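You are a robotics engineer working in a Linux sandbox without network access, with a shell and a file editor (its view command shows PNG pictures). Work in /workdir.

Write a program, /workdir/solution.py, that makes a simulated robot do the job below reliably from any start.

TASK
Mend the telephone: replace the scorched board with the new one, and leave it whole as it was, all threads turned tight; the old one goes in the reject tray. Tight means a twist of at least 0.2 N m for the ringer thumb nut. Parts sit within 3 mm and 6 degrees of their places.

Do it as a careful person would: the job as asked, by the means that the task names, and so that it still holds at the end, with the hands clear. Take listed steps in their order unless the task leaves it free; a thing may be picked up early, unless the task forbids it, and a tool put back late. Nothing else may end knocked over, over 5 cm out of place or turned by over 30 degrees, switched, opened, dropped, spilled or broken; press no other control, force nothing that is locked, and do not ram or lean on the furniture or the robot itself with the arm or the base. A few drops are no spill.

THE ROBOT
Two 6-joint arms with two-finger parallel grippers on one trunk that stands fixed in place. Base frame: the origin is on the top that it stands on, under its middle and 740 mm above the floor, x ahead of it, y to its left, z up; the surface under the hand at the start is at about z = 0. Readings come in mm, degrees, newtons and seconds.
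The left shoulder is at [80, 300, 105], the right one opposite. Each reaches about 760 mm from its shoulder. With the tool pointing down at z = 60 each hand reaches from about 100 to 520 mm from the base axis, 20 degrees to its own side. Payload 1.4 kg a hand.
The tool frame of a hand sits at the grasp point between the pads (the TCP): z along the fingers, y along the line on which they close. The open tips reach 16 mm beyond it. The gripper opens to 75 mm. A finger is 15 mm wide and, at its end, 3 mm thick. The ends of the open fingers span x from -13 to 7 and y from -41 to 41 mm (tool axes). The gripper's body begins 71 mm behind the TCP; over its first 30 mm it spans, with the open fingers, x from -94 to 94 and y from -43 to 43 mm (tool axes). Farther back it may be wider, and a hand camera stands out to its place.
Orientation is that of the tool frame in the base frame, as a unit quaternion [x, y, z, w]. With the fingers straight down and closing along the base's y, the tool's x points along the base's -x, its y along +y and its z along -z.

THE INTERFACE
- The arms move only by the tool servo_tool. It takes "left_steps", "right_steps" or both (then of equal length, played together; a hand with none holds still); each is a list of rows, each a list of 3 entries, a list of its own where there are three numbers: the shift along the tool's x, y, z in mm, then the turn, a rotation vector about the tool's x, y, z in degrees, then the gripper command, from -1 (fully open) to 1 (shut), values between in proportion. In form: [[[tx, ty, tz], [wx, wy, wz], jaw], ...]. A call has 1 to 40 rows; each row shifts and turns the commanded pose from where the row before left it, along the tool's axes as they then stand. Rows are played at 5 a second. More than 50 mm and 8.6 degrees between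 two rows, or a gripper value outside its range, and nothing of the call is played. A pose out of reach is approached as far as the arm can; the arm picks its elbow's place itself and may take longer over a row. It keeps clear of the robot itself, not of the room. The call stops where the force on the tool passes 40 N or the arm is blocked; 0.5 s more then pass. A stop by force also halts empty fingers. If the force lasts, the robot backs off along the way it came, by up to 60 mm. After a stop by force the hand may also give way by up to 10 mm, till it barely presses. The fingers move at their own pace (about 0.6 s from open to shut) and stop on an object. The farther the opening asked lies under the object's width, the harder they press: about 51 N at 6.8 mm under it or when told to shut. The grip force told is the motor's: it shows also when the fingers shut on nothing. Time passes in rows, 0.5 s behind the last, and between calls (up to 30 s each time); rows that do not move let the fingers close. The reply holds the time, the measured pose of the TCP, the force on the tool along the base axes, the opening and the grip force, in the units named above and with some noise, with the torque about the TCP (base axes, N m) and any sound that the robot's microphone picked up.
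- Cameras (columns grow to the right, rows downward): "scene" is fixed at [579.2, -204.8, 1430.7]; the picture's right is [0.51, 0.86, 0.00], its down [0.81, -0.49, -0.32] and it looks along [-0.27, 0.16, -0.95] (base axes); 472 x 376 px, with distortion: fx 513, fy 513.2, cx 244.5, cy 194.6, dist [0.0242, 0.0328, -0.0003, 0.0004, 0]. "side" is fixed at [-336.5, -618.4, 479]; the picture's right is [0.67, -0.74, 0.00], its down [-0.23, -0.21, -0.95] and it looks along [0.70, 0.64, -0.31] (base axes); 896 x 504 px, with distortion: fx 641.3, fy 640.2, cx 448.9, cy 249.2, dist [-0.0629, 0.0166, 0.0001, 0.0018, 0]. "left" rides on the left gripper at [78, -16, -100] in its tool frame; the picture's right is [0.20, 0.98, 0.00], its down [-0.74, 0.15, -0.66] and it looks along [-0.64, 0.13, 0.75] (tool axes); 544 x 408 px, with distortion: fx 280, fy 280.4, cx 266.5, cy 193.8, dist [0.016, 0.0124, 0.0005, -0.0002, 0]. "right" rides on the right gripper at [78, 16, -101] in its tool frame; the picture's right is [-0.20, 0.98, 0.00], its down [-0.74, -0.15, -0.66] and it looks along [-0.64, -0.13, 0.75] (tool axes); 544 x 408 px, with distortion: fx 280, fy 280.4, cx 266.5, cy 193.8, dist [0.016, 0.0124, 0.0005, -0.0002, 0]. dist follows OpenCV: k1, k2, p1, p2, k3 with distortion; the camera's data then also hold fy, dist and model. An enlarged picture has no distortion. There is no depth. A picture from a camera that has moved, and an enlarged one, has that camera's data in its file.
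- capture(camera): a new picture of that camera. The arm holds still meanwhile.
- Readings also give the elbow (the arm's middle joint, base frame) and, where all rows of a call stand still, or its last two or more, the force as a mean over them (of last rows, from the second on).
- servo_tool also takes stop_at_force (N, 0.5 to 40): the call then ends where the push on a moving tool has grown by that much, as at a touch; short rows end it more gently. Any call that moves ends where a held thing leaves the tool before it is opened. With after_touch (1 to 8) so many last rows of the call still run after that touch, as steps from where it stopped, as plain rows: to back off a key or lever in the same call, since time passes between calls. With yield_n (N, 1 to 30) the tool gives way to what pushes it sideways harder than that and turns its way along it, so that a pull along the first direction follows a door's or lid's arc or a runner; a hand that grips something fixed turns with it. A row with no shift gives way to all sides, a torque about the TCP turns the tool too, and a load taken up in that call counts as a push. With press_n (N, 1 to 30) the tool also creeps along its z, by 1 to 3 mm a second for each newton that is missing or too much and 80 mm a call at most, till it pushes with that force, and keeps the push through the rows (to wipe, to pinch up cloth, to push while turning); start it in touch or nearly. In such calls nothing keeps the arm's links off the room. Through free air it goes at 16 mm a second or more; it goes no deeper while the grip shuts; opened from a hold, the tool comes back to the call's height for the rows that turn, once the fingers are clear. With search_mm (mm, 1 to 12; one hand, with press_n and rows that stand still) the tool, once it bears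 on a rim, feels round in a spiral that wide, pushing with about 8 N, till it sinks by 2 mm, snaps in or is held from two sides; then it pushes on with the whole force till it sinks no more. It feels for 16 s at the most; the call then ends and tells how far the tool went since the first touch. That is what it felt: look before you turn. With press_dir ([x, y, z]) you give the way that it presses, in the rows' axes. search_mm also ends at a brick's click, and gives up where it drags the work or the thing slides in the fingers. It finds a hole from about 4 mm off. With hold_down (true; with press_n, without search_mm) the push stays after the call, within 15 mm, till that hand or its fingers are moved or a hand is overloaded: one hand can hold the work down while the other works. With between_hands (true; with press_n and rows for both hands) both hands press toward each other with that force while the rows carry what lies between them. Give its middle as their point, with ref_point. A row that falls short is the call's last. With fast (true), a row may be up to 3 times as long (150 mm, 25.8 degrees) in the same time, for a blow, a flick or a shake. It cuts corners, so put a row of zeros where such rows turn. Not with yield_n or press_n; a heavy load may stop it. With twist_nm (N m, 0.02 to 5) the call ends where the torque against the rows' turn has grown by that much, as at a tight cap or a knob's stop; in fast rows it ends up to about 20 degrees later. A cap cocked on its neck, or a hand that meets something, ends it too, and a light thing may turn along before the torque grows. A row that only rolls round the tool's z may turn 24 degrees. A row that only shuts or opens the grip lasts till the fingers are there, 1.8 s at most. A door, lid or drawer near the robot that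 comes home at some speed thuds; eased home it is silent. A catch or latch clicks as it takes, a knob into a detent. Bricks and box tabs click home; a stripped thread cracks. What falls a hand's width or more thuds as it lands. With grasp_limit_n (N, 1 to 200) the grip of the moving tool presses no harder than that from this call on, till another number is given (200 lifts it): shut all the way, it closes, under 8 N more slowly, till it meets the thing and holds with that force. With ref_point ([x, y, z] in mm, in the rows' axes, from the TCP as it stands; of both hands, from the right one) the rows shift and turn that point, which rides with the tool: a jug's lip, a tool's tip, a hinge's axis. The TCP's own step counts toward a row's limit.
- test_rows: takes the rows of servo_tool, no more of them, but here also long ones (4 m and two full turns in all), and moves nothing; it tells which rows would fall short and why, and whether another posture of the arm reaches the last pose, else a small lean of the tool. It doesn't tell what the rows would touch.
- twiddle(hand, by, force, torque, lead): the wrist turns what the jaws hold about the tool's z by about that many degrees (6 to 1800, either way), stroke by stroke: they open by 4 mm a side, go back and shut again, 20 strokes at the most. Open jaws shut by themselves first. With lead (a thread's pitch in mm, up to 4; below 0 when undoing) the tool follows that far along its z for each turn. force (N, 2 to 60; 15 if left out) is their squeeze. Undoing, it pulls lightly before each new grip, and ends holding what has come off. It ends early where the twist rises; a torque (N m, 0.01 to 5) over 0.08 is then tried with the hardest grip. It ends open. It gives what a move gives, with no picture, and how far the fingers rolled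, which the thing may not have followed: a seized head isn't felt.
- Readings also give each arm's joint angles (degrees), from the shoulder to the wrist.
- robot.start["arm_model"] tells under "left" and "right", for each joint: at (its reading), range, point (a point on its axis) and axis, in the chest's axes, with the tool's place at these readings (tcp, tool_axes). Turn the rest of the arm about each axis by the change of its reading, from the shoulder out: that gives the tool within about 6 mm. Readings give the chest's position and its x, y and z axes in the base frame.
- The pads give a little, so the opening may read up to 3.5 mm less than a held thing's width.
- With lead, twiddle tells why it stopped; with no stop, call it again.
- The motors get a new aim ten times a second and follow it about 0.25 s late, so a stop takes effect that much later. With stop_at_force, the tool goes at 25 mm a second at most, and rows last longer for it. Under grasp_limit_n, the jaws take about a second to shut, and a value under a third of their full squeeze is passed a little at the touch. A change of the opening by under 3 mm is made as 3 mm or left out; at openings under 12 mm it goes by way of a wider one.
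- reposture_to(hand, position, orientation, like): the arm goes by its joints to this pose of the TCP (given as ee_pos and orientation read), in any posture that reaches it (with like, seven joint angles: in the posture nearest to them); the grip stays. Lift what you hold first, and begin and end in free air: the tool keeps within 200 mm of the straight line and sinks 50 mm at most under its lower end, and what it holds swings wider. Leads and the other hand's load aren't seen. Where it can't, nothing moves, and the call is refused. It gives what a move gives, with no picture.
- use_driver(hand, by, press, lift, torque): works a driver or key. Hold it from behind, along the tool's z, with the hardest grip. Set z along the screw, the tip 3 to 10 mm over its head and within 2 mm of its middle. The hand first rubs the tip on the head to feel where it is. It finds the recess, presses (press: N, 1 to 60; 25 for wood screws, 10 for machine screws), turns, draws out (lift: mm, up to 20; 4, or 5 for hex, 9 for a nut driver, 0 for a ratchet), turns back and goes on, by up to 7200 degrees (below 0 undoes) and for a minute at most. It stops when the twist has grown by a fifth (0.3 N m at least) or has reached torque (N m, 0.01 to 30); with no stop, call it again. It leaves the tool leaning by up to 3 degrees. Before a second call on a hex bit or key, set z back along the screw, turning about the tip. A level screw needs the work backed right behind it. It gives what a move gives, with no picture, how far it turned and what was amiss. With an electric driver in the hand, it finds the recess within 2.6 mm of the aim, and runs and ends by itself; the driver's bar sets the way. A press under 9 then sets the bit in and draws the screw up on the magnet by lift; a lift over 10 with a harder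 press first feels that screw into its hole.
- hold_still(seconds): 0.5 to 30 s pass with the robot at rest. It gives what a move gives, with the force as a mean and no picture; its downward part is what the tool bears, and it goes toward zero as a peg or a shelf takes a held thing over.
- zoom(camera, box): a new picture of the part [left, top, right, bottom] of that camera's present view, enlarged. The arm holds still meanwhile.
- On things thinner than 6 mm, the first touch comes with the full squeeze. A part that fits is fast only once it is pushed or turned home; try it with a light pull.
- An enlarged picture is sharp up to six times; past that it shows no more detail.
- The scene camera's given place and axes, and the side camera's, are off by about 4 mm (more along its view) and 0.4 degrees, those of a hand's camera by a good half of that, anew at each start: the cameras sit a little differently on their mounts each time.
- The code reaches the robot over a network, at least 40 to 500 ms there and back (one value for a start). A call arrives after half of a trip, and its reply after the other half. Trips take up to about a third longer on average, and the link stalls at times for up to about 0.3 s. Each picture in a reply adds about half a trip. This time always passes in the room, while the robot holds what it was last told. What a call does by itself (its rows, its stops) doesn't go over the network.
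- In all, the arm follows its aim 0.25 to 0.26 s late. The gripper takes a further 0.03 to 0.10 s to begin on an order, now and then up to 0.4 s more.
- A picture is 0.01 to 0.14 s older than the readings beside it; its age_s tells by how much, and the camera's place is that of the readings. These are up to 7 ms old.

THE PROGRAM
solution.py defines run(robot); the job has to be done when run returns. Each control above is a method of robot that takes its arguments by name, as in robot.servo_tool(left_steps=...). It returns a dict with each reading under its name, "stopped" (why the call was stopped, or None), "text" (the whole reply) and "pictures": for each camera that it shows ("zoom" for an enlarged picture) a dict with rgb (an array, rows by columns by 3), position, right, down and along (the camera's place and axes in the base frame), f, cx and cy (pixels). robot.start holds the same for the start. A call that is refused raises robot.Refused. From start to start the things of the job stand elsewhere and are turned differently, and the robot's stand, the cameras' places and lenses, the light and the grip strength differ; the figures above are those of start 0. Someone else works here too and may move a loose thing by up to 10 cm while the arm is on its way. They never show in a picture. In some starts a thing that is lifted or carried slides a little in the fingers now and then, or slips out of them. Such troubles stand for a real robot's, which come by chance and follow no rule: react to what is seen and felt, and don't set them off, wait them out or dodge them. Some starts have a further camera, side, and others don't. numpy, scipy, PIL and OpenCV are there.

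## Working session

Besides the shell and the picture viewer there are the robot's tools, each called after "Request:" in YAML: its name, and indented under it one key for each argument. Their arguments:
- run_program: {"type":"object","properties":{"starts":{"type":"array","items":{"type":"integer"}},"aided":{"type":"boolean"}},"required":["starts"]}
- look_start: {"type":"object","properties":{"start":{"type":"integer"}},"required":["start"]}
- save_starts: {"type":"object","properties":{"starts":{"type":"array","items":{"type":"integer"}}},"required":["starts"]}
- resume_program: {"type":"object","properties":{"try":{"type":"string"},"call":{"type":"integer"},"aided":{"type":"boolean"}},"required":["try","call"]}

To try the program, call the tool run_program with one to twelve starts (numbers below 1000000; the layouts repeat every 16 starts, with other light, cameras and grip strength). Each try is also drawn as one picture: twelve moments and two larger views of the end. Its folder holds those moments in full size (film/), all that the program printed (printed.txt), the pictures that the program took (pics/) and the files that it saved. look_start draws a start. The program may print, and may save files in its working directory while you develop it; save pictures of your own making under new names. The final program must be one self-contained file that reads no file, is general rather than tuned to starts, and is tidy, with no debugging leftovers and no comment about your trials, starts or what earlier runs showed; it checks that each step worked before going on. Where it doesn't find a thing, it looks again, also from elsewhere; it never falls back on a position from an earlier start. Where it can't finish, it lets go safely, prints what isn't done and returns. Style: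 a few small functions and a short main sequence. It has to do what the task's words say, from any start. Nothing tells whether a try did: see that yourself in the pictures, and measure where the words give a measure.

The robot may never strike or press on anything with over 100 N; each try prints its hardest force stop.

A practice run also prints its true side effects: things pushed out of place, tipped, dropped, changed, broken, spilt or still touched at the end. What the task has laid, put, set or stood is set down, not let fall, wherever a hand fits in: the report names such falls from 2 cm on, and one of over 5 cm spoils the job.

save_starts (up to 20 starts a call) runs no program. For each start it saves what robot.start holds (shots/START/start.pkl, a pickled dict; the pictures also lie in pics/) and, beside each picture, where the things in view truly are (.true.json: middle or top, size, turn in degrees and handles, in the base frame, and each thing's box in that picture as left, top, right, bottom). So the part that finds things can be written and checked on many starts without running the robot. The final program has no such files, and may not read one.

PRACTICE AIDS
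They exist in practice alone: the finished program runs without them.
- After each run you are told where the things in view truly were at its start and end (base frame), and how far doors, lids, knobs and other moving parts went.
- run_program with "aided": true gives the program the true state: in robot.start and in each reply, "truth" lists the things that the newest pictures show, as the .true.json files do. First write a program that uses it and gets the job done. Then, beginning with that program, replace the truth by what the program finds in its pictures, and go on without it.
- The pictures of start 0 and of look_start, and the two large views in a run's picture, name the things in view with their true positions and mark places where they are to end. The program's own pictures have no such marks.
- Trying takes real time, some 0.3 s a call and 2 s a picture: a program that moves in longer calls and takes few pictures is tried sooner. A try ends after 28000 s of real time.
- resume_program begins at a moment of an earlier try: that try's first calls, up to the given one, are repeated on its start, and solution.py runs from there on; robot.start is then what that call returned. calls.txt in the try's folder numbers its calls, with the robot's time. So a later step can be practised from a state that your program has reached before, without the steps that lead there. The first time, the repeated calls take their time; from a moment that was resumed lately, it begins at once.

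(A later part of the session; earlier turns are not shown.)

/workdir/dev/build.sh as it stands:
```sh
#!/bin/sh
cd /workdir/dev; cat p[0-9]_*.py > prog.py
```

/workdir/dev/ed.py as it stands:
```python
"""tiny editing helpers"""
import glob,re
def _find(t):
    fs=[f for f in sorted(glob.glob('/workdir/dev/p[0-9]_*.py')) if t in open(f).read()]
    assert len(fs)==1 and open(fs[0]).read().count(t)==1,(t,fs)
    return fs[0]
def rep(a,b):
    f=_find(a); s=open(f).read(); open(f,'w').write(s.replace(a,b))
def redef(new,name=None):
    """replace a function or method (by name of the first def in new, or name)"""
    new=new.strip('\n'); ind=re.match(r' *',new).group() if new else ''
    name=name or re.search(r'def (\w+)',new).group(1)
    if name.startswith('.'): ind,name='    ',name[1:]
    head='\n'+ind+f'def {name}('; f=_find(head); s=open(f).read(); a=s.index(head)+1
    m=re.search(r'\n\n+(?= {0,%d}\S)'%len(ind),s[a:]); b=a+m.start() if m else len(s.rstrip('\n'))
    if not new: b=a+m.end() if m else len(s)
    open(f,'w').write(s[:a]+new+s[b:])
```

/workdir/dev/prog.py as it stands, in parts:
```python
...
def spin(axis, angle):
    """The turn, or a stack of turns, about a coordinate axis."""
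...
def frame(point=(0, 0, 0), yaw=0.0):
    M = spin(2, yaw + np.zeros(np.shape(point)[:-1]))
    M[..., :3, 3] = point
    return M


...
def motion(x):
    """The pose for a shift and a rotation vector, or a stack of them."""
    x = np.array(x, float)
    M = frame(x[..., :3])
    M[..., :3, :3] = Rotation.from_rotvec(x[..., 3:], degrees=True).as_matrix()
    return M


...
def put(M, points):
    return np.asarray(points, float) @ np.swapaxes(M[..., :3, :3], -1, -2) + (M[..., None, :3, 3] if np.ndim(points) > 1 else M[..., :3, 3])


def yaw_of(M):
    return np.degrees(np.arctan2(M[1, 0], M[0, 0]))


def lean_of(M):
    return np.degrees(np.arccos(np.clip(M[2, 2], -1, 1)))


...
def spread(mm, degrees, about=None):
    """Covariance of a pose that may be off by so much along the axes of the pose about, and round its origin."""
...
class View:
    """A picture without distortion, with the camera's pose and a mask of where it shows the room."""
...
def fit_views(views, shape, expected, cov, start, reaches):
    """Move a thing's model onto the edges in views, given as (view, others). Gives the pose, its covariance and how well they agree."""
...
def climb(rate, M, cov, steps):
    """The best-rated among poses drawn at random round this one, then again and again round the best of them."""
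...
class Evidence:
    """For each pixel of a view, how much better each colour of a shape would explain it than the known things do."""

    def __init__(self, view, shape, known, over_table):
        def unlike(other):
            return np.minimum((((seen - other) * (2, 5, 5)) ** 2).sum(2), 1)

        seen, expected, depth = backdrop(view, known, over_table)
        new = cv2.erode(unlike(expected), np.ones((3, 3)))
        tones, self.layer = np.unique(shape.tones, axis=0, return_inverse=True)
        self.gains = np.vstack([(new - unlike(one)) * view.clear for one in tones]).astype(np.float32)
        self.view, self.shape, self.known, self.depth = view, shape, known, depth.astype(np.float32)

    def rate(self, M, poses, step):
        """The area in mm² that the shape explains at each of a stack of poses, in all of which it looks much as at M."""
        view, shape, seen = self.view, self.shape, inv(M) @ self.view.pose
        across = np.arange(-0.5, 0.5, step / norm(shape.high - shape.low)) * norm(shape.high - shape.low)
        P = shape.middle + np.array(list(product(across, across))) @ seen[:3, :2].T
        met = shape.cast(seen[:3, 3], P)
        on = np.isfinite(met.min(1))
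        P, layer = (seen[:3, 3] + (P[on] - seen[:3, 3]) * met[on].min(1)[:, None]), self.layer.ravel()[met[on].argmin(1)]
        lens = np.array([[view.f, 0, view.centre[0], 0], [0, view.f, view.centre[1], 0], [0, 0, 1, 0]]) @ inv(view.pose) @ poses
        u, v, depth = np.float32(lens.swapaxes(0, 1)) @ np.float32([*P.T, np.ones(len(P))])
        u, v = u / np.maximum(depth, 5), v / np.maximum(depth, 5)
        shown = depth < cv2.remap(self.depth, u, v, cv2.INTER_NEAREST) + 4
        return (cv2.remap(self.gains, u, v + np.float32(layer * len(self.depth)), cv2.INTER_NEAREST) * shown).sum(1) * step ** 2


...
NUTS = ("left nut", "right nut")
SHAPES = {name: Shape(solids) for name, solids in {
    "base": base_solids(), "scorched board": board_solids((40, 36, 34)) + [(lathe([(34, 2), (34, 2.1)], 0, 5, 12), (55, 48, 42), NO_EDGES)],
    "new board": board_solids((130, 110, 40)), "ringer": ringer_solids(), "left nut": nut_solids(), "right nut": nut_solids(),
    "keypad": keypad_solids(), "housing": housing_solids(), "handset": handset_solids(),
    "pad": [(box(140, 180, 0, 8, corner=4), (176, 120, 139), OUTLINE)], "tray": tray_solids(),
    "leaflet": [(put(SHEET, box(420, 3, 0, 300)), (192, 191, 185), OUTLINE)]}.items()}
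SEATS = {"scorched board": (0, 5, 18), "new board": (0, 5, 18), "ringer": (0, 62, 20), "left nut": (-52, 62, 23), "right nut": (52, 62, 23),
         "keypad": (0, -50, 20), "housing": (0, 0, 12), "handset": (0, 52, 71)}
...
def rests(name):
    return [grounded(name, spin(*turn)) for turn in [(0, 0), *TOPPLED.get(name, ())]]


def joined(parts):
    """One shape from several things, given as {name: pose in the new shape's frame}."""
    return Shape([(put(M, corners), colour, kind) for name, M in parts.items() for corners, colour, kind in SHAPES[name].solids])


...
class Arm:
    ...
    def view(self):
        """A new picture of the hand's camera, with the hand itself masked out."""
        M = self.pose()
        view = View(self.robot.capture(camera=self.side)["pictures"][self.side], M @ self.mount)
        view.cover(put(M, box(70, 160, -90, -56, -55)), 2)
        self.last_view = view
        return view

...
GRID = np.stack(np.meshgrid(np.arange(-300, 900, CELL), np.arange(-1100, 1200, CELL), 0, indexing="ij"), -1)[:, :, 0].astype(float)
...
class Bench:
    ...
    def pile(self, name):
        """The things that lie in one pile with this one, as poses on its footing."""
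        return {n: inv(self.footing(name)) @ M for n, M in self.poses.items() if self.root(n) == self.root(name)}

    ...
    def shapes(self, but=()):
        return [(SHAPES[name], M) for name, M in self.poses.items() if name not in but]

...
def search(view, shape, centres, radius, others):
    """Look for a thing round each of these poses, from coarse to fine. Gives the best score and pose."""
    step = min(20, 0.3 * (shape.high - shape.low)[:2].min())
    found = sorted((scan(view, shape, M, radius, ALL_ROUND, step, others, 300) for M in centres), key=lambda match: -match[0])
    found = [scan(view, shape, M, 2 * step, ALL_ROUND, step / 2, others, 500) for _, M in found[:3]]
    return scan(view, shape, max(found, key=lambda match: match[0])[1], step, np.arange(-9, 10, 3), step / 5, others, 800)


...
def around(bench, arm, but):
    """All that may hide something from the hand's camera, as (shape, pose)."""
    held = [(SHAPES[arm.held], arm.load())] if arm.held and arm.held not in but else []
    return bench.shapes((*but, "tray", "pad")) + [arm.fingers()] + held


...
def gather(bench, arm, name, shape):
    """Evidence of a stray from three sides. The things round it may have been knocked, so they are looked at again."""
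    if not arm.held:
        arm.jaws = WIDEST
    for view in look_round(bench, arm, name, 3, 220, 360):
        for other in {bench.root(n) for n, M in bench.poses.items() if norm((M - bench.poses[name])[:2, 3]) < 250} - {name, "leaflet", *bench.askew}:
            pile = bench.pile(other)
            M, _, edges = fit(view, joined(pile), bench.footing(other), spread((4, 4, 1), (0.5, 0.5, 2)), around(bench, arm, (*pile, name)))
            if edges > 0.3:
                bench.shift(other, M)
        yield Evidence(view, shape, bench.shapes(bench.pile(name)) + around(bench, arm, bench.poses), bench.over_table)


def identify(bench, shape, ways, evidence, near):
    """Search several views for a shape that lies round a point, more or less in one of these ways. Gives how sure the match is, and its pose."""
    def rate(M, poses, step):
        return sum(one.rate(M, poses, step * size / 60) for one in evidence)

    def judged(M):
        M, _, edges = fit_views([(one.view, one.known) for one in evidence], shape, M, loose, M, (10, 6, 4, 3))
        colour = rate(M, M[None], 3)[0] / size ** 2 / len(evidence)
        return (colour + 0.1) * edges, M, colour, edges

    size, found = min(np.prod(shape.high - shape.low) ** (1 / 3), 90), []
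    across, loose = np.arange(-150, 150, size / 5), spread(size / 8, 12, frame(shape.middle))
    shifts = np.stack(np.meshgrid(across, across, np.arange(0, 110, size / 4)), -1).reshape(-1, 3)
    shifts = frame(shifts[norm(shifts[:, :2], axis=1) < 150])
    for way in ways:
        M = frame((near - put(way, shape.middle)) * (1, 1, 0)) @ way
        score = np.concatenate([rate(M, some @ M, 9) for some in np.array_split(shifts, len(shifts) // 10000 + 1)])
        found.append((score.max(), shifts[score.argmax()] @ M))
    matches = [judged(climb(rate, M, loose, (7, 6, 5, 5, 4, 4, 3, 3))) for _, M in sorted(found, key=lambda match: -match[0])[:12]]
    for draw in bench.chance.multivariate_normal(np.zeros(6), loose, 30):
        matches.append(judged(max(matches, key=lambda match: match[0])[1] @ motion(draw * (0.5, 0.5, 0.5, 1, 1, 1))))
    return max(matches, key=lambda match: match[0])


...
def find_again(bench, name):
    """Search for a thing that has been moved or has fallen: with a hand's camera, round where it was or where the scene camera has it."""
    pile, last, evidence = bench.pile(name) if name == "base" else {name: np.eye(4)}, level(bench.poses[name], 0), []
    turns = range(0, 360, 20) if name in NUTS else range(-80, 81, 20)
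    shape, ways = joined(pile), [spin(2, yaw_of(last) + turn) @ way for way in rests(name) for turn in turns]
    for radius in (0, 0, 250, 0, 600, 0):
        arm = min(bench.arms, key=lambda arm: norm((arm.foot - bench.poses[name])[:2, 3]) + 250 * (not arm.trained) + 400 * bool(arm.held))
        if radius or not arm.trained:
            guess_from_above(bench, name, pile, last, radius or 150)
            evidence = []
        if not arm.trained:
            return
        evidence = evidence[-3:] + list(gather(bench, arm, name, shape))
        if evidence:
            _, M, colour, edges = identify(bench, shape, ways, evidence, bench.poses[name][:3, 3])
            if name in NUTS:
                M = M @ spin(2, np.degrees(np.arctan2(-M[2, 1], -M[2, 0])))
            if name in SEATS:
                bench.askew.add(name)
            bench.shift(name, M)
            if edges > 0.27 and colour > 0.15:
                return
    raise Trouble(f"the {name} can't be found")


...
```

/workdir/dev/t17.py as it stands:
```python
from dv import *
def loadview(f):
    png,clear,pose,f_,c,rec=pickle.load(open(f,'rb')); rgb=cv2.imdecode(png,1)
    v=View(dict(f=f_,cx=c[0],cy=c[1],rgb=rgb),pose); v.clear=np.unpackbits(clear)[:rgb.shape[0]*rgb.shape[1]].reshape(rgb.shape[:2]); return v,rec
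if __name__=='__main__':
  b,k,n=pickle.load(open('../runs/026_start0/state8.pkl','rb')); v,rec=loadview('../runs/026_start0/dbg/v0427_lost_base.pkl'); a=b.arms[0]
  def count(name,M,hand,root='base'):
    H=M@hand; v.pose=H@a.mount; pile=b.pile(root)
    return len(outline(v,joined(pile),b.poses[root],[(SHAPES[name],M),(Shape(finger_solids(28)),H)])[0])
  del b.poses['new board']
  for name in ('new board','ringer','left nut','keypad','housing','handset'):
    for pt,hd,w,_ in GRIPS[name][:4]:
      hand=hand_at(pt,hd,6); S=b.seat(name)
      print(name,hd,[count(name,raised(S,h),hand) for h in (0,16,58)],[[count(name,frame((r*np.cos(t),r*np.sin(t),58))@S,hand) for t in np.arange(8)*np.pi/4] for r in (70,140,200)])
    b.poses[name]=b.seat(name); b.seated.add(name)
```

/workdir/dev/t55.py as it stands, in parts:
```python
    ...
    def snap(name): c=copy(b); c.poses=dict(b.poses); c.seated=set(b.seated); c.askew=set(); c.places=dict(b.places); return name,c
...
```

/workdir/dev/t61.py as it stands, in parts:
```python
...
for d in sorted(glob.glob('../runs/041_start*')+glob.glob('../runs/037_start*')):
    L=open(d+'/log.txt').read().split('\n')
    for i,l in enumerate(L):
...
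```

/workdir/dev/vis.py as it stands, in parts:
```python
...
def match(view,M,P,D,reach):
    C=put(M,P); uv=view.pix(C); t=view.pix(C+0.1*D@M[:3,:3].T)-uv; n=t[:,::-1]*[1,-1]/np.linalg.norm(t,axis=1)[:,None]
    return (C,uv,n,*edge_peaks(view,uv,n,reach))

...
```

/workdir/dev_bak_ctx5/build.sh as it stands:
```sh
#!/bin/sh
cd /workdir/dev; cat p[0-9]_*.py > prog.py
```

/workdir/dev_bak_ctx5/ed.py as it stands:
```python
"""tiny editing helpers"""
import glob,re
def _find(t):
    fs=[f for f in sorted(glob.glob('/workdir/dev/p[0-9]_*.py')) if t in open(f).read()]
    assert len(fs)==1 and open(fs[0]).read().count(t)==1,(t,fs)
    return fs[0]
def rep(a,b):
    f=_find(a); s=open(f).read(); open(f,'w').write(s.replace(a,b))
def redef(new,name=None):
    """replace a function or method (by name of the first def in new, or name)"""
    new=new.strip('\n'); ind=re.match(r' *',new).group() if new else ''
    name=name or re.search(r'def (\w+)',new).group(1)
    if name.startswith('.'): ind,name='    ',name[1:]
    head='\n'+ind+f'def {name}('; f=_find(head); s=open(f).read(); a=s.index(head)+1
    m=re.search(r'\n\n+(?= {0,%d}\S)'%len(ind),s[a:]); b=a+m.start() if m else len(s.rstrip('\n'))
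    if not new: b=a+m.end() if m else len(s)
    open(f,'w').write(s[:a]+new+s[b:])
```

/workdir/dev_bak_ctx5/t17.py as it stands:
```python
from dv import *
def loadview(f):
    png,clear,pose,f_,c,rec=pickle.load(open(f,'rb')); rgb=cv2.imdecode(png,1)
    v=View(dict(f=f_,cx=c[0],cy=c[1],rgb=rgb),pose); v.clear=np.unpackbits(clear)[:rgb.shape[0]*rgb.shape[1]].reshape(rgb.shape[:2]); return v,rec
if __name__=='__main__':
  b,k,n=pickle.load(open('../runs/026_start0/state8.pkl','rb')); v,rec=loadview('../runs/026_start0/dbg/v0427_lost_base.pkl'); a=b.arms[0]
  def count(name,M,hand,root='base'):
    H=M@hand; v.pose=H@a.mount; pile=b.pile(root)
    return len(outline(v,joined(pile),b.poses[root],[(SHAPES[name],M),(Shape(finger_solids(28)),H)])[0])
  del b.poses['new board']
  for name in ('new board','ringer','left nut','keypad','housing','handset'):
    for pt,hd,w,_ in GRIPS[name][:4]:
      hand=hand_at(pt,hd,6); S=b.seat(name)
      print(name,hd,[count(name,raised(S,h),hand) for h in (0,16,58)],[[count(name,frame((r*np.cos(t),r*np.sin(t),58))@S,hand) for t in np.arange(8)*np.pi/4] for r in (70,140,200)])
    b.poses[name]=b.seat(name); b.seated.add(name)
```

View /tmp/a.png

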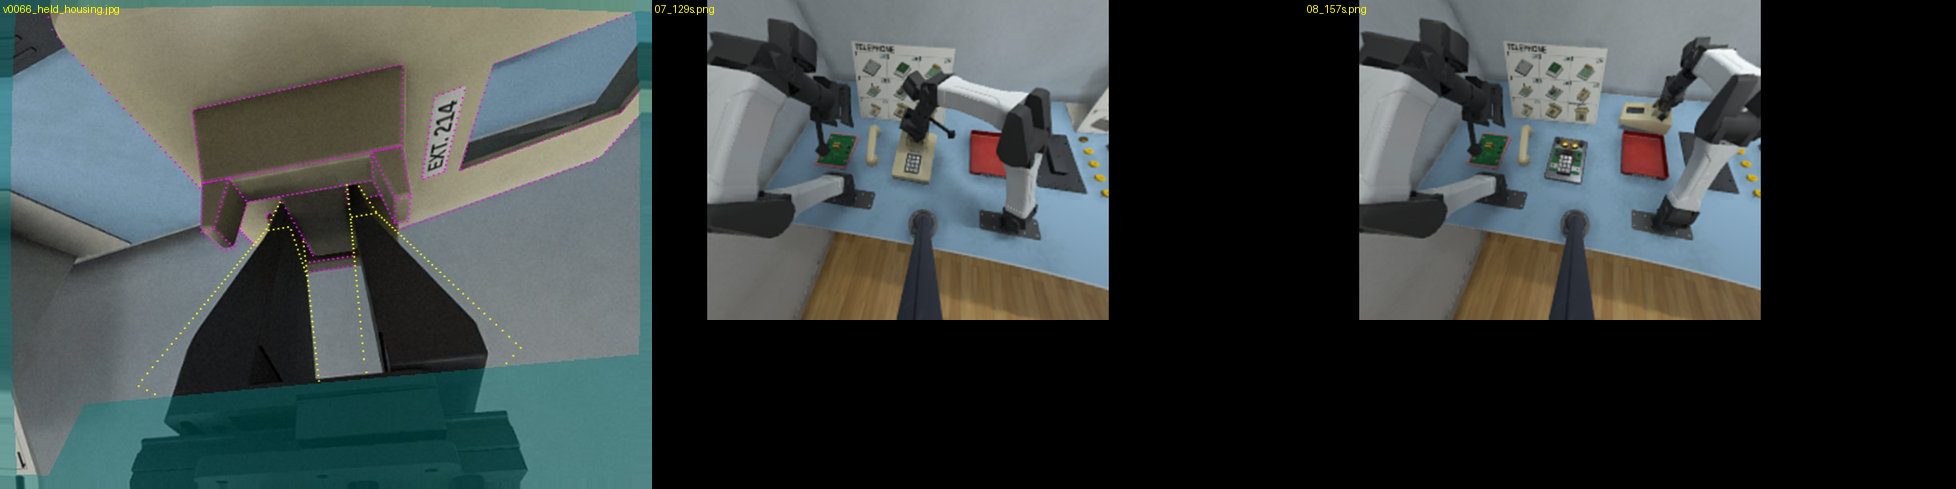

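```bash
cd /workdir
cd dev; cat > t62.py <<'E'
from t17 import *
import re,time,os
def cases():
    for f in sorted(glob.glob('../runs/04[0-9]_start*/dbg/*_ident.pkl')+glob.glob('../runs/038_start*/dbg/*_ident.pkl')):
        d=f.split('/dbg')[0]; n=int(f.split('/v')[-1][:4]); L=[l for l in open(d+'/log.txt') if l.split() and l.split()[0]==str(n) and 'identify' in l]
        m=re.search(r"\[(.*?)\] \('T', \[(.*?)\], (.*?), (.*?)\)",L[-1]) if L else None
        if m: yield f,d,np.array(eval(m[1]))[:3]-eval(m[2]),float(m[4]),L[-1].split('colour')[1][:16],norm(eval(m[2]))
def load(f,d):
    name,near,M,ev=pickle.load(open(f,'rb')); sts=glob.glob(d+'/state*.pkl'); b=pickle.load(open(sts[0],'rb'))[0]
    b.__dict__.setdefault('front',GRID[b.headroom>0][:,0].min()); E=[]
    for png,clear,pose,f_,c,known in ev:
        rgb=cv2.imdecode(png,1); v=View(dict(f=f_,cx=c[0],cy=c[1],rgb=rgb),pose); v.clear=np.unpackbits(clear)[:rgb.shape[0]*rgb.shape[1]].reshape(rgb.shape[:2])
        E.append((v,known))
    return name,near,M,b,E
if __name__=='__main__':
    seen={}
    for k,(f,d,true,tilt,old,err) in enumerate(cases()):
        seen[d]=seen.get(d,0)+1
        if seen[d]>2 or k%2!=int(sys.argv[1]): continue
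        name,near,M0,b,E=load(f,d)
        if name not in SEATS or len(sys.argv)>2 and sys.argv[2] not in name: continue
        t=time.time(); shape=SHAPES[name]; ev=[prog.Evidence(v,shape,known,b.over_table,near) for v,known in E]
        _,M,colour,edges=prog.identify(b,shape,prog.ways_to_lie(name,yaw_of(M0)),ev,near)
        print(f[8:19],f[-14:-10],name,len(ev),'near',round(norm((near-true)[:2])),'old',old,round(err),'| new',round(colour,2),round(edges,2),'err',round(norm(put(M,shape.middle)-true)),'lean',round(lean_of(M)),tilt,round(time.time()-t),'s',flush=True)
E
cat > e1.py <<'E'
from ed import *
rep('''    """For each pixel of a view, how much better each colour of a shape would explain it than the known things do."""

    def __init__(self, view, shape, known, over_table):''','''    """For each pixel of a view, how much better each colour of a shape would explain it than the known things do.

    A patch of the right colour counts for less if it is much larger than the shape would look near a given point.
    """

    def __init__(self, view, shape, known, over_table, near):''')
rep('''        self.gains = np.vstack([(new - unlike(one)) * view.clear for one in tones]).astype(np.float32)
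''','''        gains = [np.float32(new - unlike(one)) * view.clear for one in tones]
        across = int(2 * norm(shape.high - shape.low) * view.f / norm(near - view.pose[:3, 3]))
        self.gains = np.vstack([gain - (gain > 0) * cv2.blur(gain.clip(0), (across, across)) for gain in gains])
''')
rep('''        yield Evidence(view, shape, bench.shapes(bench.pile(name)) + around(bench, arm, bench.poses), bench.over_table)''',
'''        known = bench.shapes(bench.pile(name)) + around(bench, arm, bench.poses)
        yield Evidence(view, shape, known, bench.over_table, bench.poses[name][:3, 3])''')
redef('''
def ways_to_lie(name, yaw):
    """The attitudes in which to search for a thing that was last seen with this turn."""
    turns = np.arange(0, 360, 20) if name in NUTS else np.arange(-80, 81, 20)
    return np.vstack([spin(2, yaw + turns[:1 if name in NUTS and abs(way[2, 2]) > 0.99 else None]) @ way for way in rests(name)])


def peaks(scores, points, apart, count):
    """Where scores, with a row for each attitude and a column for each point, are high: at several points, and in several attitudes there."""
    for _ in range(count):
        row, column = np.unravel_index(scores.argmax(), scores.shape)
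        close = norm(points - points[column], axis=1) < apart
        scores[:, close] *= 0.9
        scores[row, close] = 0
        yield row, column


def identify(bench, shape, ways, evidence, near):
    """Search several views for a shape that lies round a point, more or less in one of these ways. Gives how sure the match is, and its pose."""
    def rate(M, poses, step):
        return sum(one.rate(M, poses, step * size / 60) for one in evidence)

    def judged(M):
        M, _, edges = fit_views([(one.view, one.known) for one in evidence], shape, M, loose, M, (10, 6, 4, 3))
        colour = rate(M, M[None], 3)[0] / size ** 2 / len(evidence)
        return (colour + 0.1) * edges, M, colour, edges

    size = min(np.prod(shape.high - shape.low) ** (1 / 3), 90)
    across, loose = np.arange(-150, 150, size / 5), spread(size / 8, 12, frame(shape.middle))
    shifts = np.stack(np.meshgrid(across, across, np.arange(0, 110, size / 4)), -1).reshape(-1, 3)
    shifts, ways = shifts[norm(shifts[:, :2], axis=1) < 150], frame((near - put(ways, shape.middle)) * (1, 1, 0)) @ ways
    scores = np.array([np.concatenate([rate(M, frame(some) @ M, 9) for some in np.array_split(shifts, 4)]) for M in ways])
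    starts = [frame(shifts[column]) @ ways[row] for row, column in peaks(scores, shifts, size, 20)]
    matches = [judged(climb(rate, M, loose, (7, 6, 5, 5, 4, 4, 3, 3))) for M in starts]
    for draw in bench.chance.multivariate_normal(np.zeros(6), loose, 30):
        matches.append(judged(max(matches, key=lambda match: match[0])[1] @ motion(draw * (0.5, 0.5, 0.5, 1, 1, 1))))
    return max(matches, key=lambda match: match[0])
''','identify')
rep('''    turns = range(0, 360, 20) if name in NUTS else range(-80, 81, 20)
    shape, ways = joined(pile), [spin(2, yaw_of(last) + turn) @ way for way in rests(name) for turn in turns]
''','''    shape, ways = joined(pile), ways_to_lie(name, yaw_of(last))
''')
E
python e1.py; sh build.sh; export OMP_NUM_THREADS=1 OPENBLAS_NUM_THREADS=1; (python t62.py 0 > /tmp/o1 2>&1 & python t62.py 1 > /tmp/o2 2>&1; wait); sort /tmp/o1 /tmp/o2
```

```text
038_start27 0143 keypad 3 near 25 old  0.82 edges 0.47 6 | new 0.76 0.47 err 6 lean 13 13.0 6 s
038_start27 0166 keypad 3 near 39 old  0.74 edges 0.55 7 | new 0.69 0.55 err 7 lean 20 19.0 6 s
040_start22 0918 handset 3 near 84 old  0.73 edges 0.45 9 | new 0.65 0.45 err 9 lean 145 142.0 6 s
040_start22 0949 handset 3 near 58 old  0.61 edges 0.48 5 | new 0.59 0.48 err 5 lean 178 180.0 6 s
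041_start39 0084 keypad 3 near 30 old  0.32 edges 0.19 41 | new 0.37 0.19 err 40 lean 133 10.0 5 s
041_start39 0090 keypad 6 near 32 old  0.53 edges 0.46 12 | new 0.56 0.46 err 12 lean 10 10.0 11 s
045_start49 1010 handset 3 near 9 old  0.34 edges 0.24 11 | new 0.32 0.25 err 11 lean 4 0.0 5 s
045_start50 0469 left nut 3 near 69 old  0.53 edges 0.14 91 | new 0.55 0.51 err 6 lean 1 0.0 7 s
045_start50 0477 left nut 3 near 307 old  0.26 edges 0.27 316 | new 0.12 0.24 err 315 lean 163 0.0 7 s
045_start54 0915 handset 3 near 89 old  0.97 edges 0.45 4 | new 0.89 0.44 err 4 lean 1 0.0 5 s
045_start58 0906 housing 3 near 88 old  1.43 edges 0.11 39 | new 1.25 0.14 err 51 lean 45 0.0 9 s
045_start58 0912 housing 6 near 33 old  1.83 edges 0.32 13 | new 1.5 0.32 err 13 lean 0 0.0 19 s
045_start63 0845 keypad 3 near 33 old  0.74 edges 0.38 27 | new 0.67 0.38 err 27 lean 1 0.0 5 s
045_start66 0627 left nut 3 near 65 old  0.57 edges 0.35 15 | new 0.5 0.34 err 14 lean 74 78.0 6 s
045_start66 0654 left nut 3 near 12 old  0.46 edges 0.55 14 | new 0.43 0.55 err 14 lean 77 78.0 6 s
045_start67 0652 left nut 3 near 107 old  0.6 edges 0.24  114 | new 0.26 0.2 err 41 lean 114 180.0 6 s
045_start67 0658 left nut 6 near 763 old  0.66 edges 0.13 754 | new 0.27 0.17 err 739 lean 108 0.0 11 s
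```

```bash
cd /workdir; ls dev; wc -l dev/p*.py
```

```text
__pycache__
ba.py
ba2.py
bench0.pkl
bench1.pkl
bench10.pkl
bench11.pkl
bench12.pkl
bench13.pkl
bench14.pkl
bench15.pkl
bench2.pkl
bench3.pkl
bench4.pkl
bench5.pkl
bench6.pkl
bench7.pkl
bench8.pkl
bench9.pkl
big.py
build.sh
dv.py
e1.py
e2.py
e3.py
e4.py
e5.py
e6.py
e7.py
e8.py
ed.py
h.py
lg.sh
models.py
mont.py
old_bench
p1_vision.py
p2_models.py
p3_arm.py
p4_bench.py
p5_plan.py
p6_skills.py
params.json
prog.py
res.sh
t1.py
t10.py
t11.py
t12.py
t13.py
t14.py
t15.py
t16.py
t17.py
t18.py
t19.py
t2.py
t20.py
t21.py
t22.py
t23.py
t24.py
t25.py
t26.py
t27.py
t28.py
t29.py
t3.py
t30.py
t31.py
t4.py
t40.py
t41.py
t42.py
t43.py
t44.py
t45.py
t46.py
t47.py
t48.py
t49.py
t5.py
t50.py
t51.py
t52.py
t53.py
t54.py
t55.py
t55.sh
t56.py
t57.py
t58.py
t59.py
t6.py
t60.py
t61.py
t62.py
t7.py
t8.py
t9.py
tp.py
tp.sh
ts.py
vis.py
wrap.py
   415 dev/p1_vision.py
   124 dev/p2_models.py
   224 dev/p3_arm.py
   174 dev/p4_bench.py
   346 dev/p5_plan.py
   693 dev/p6_skills.py
  1976 dev/prog.py
  3952 total
```

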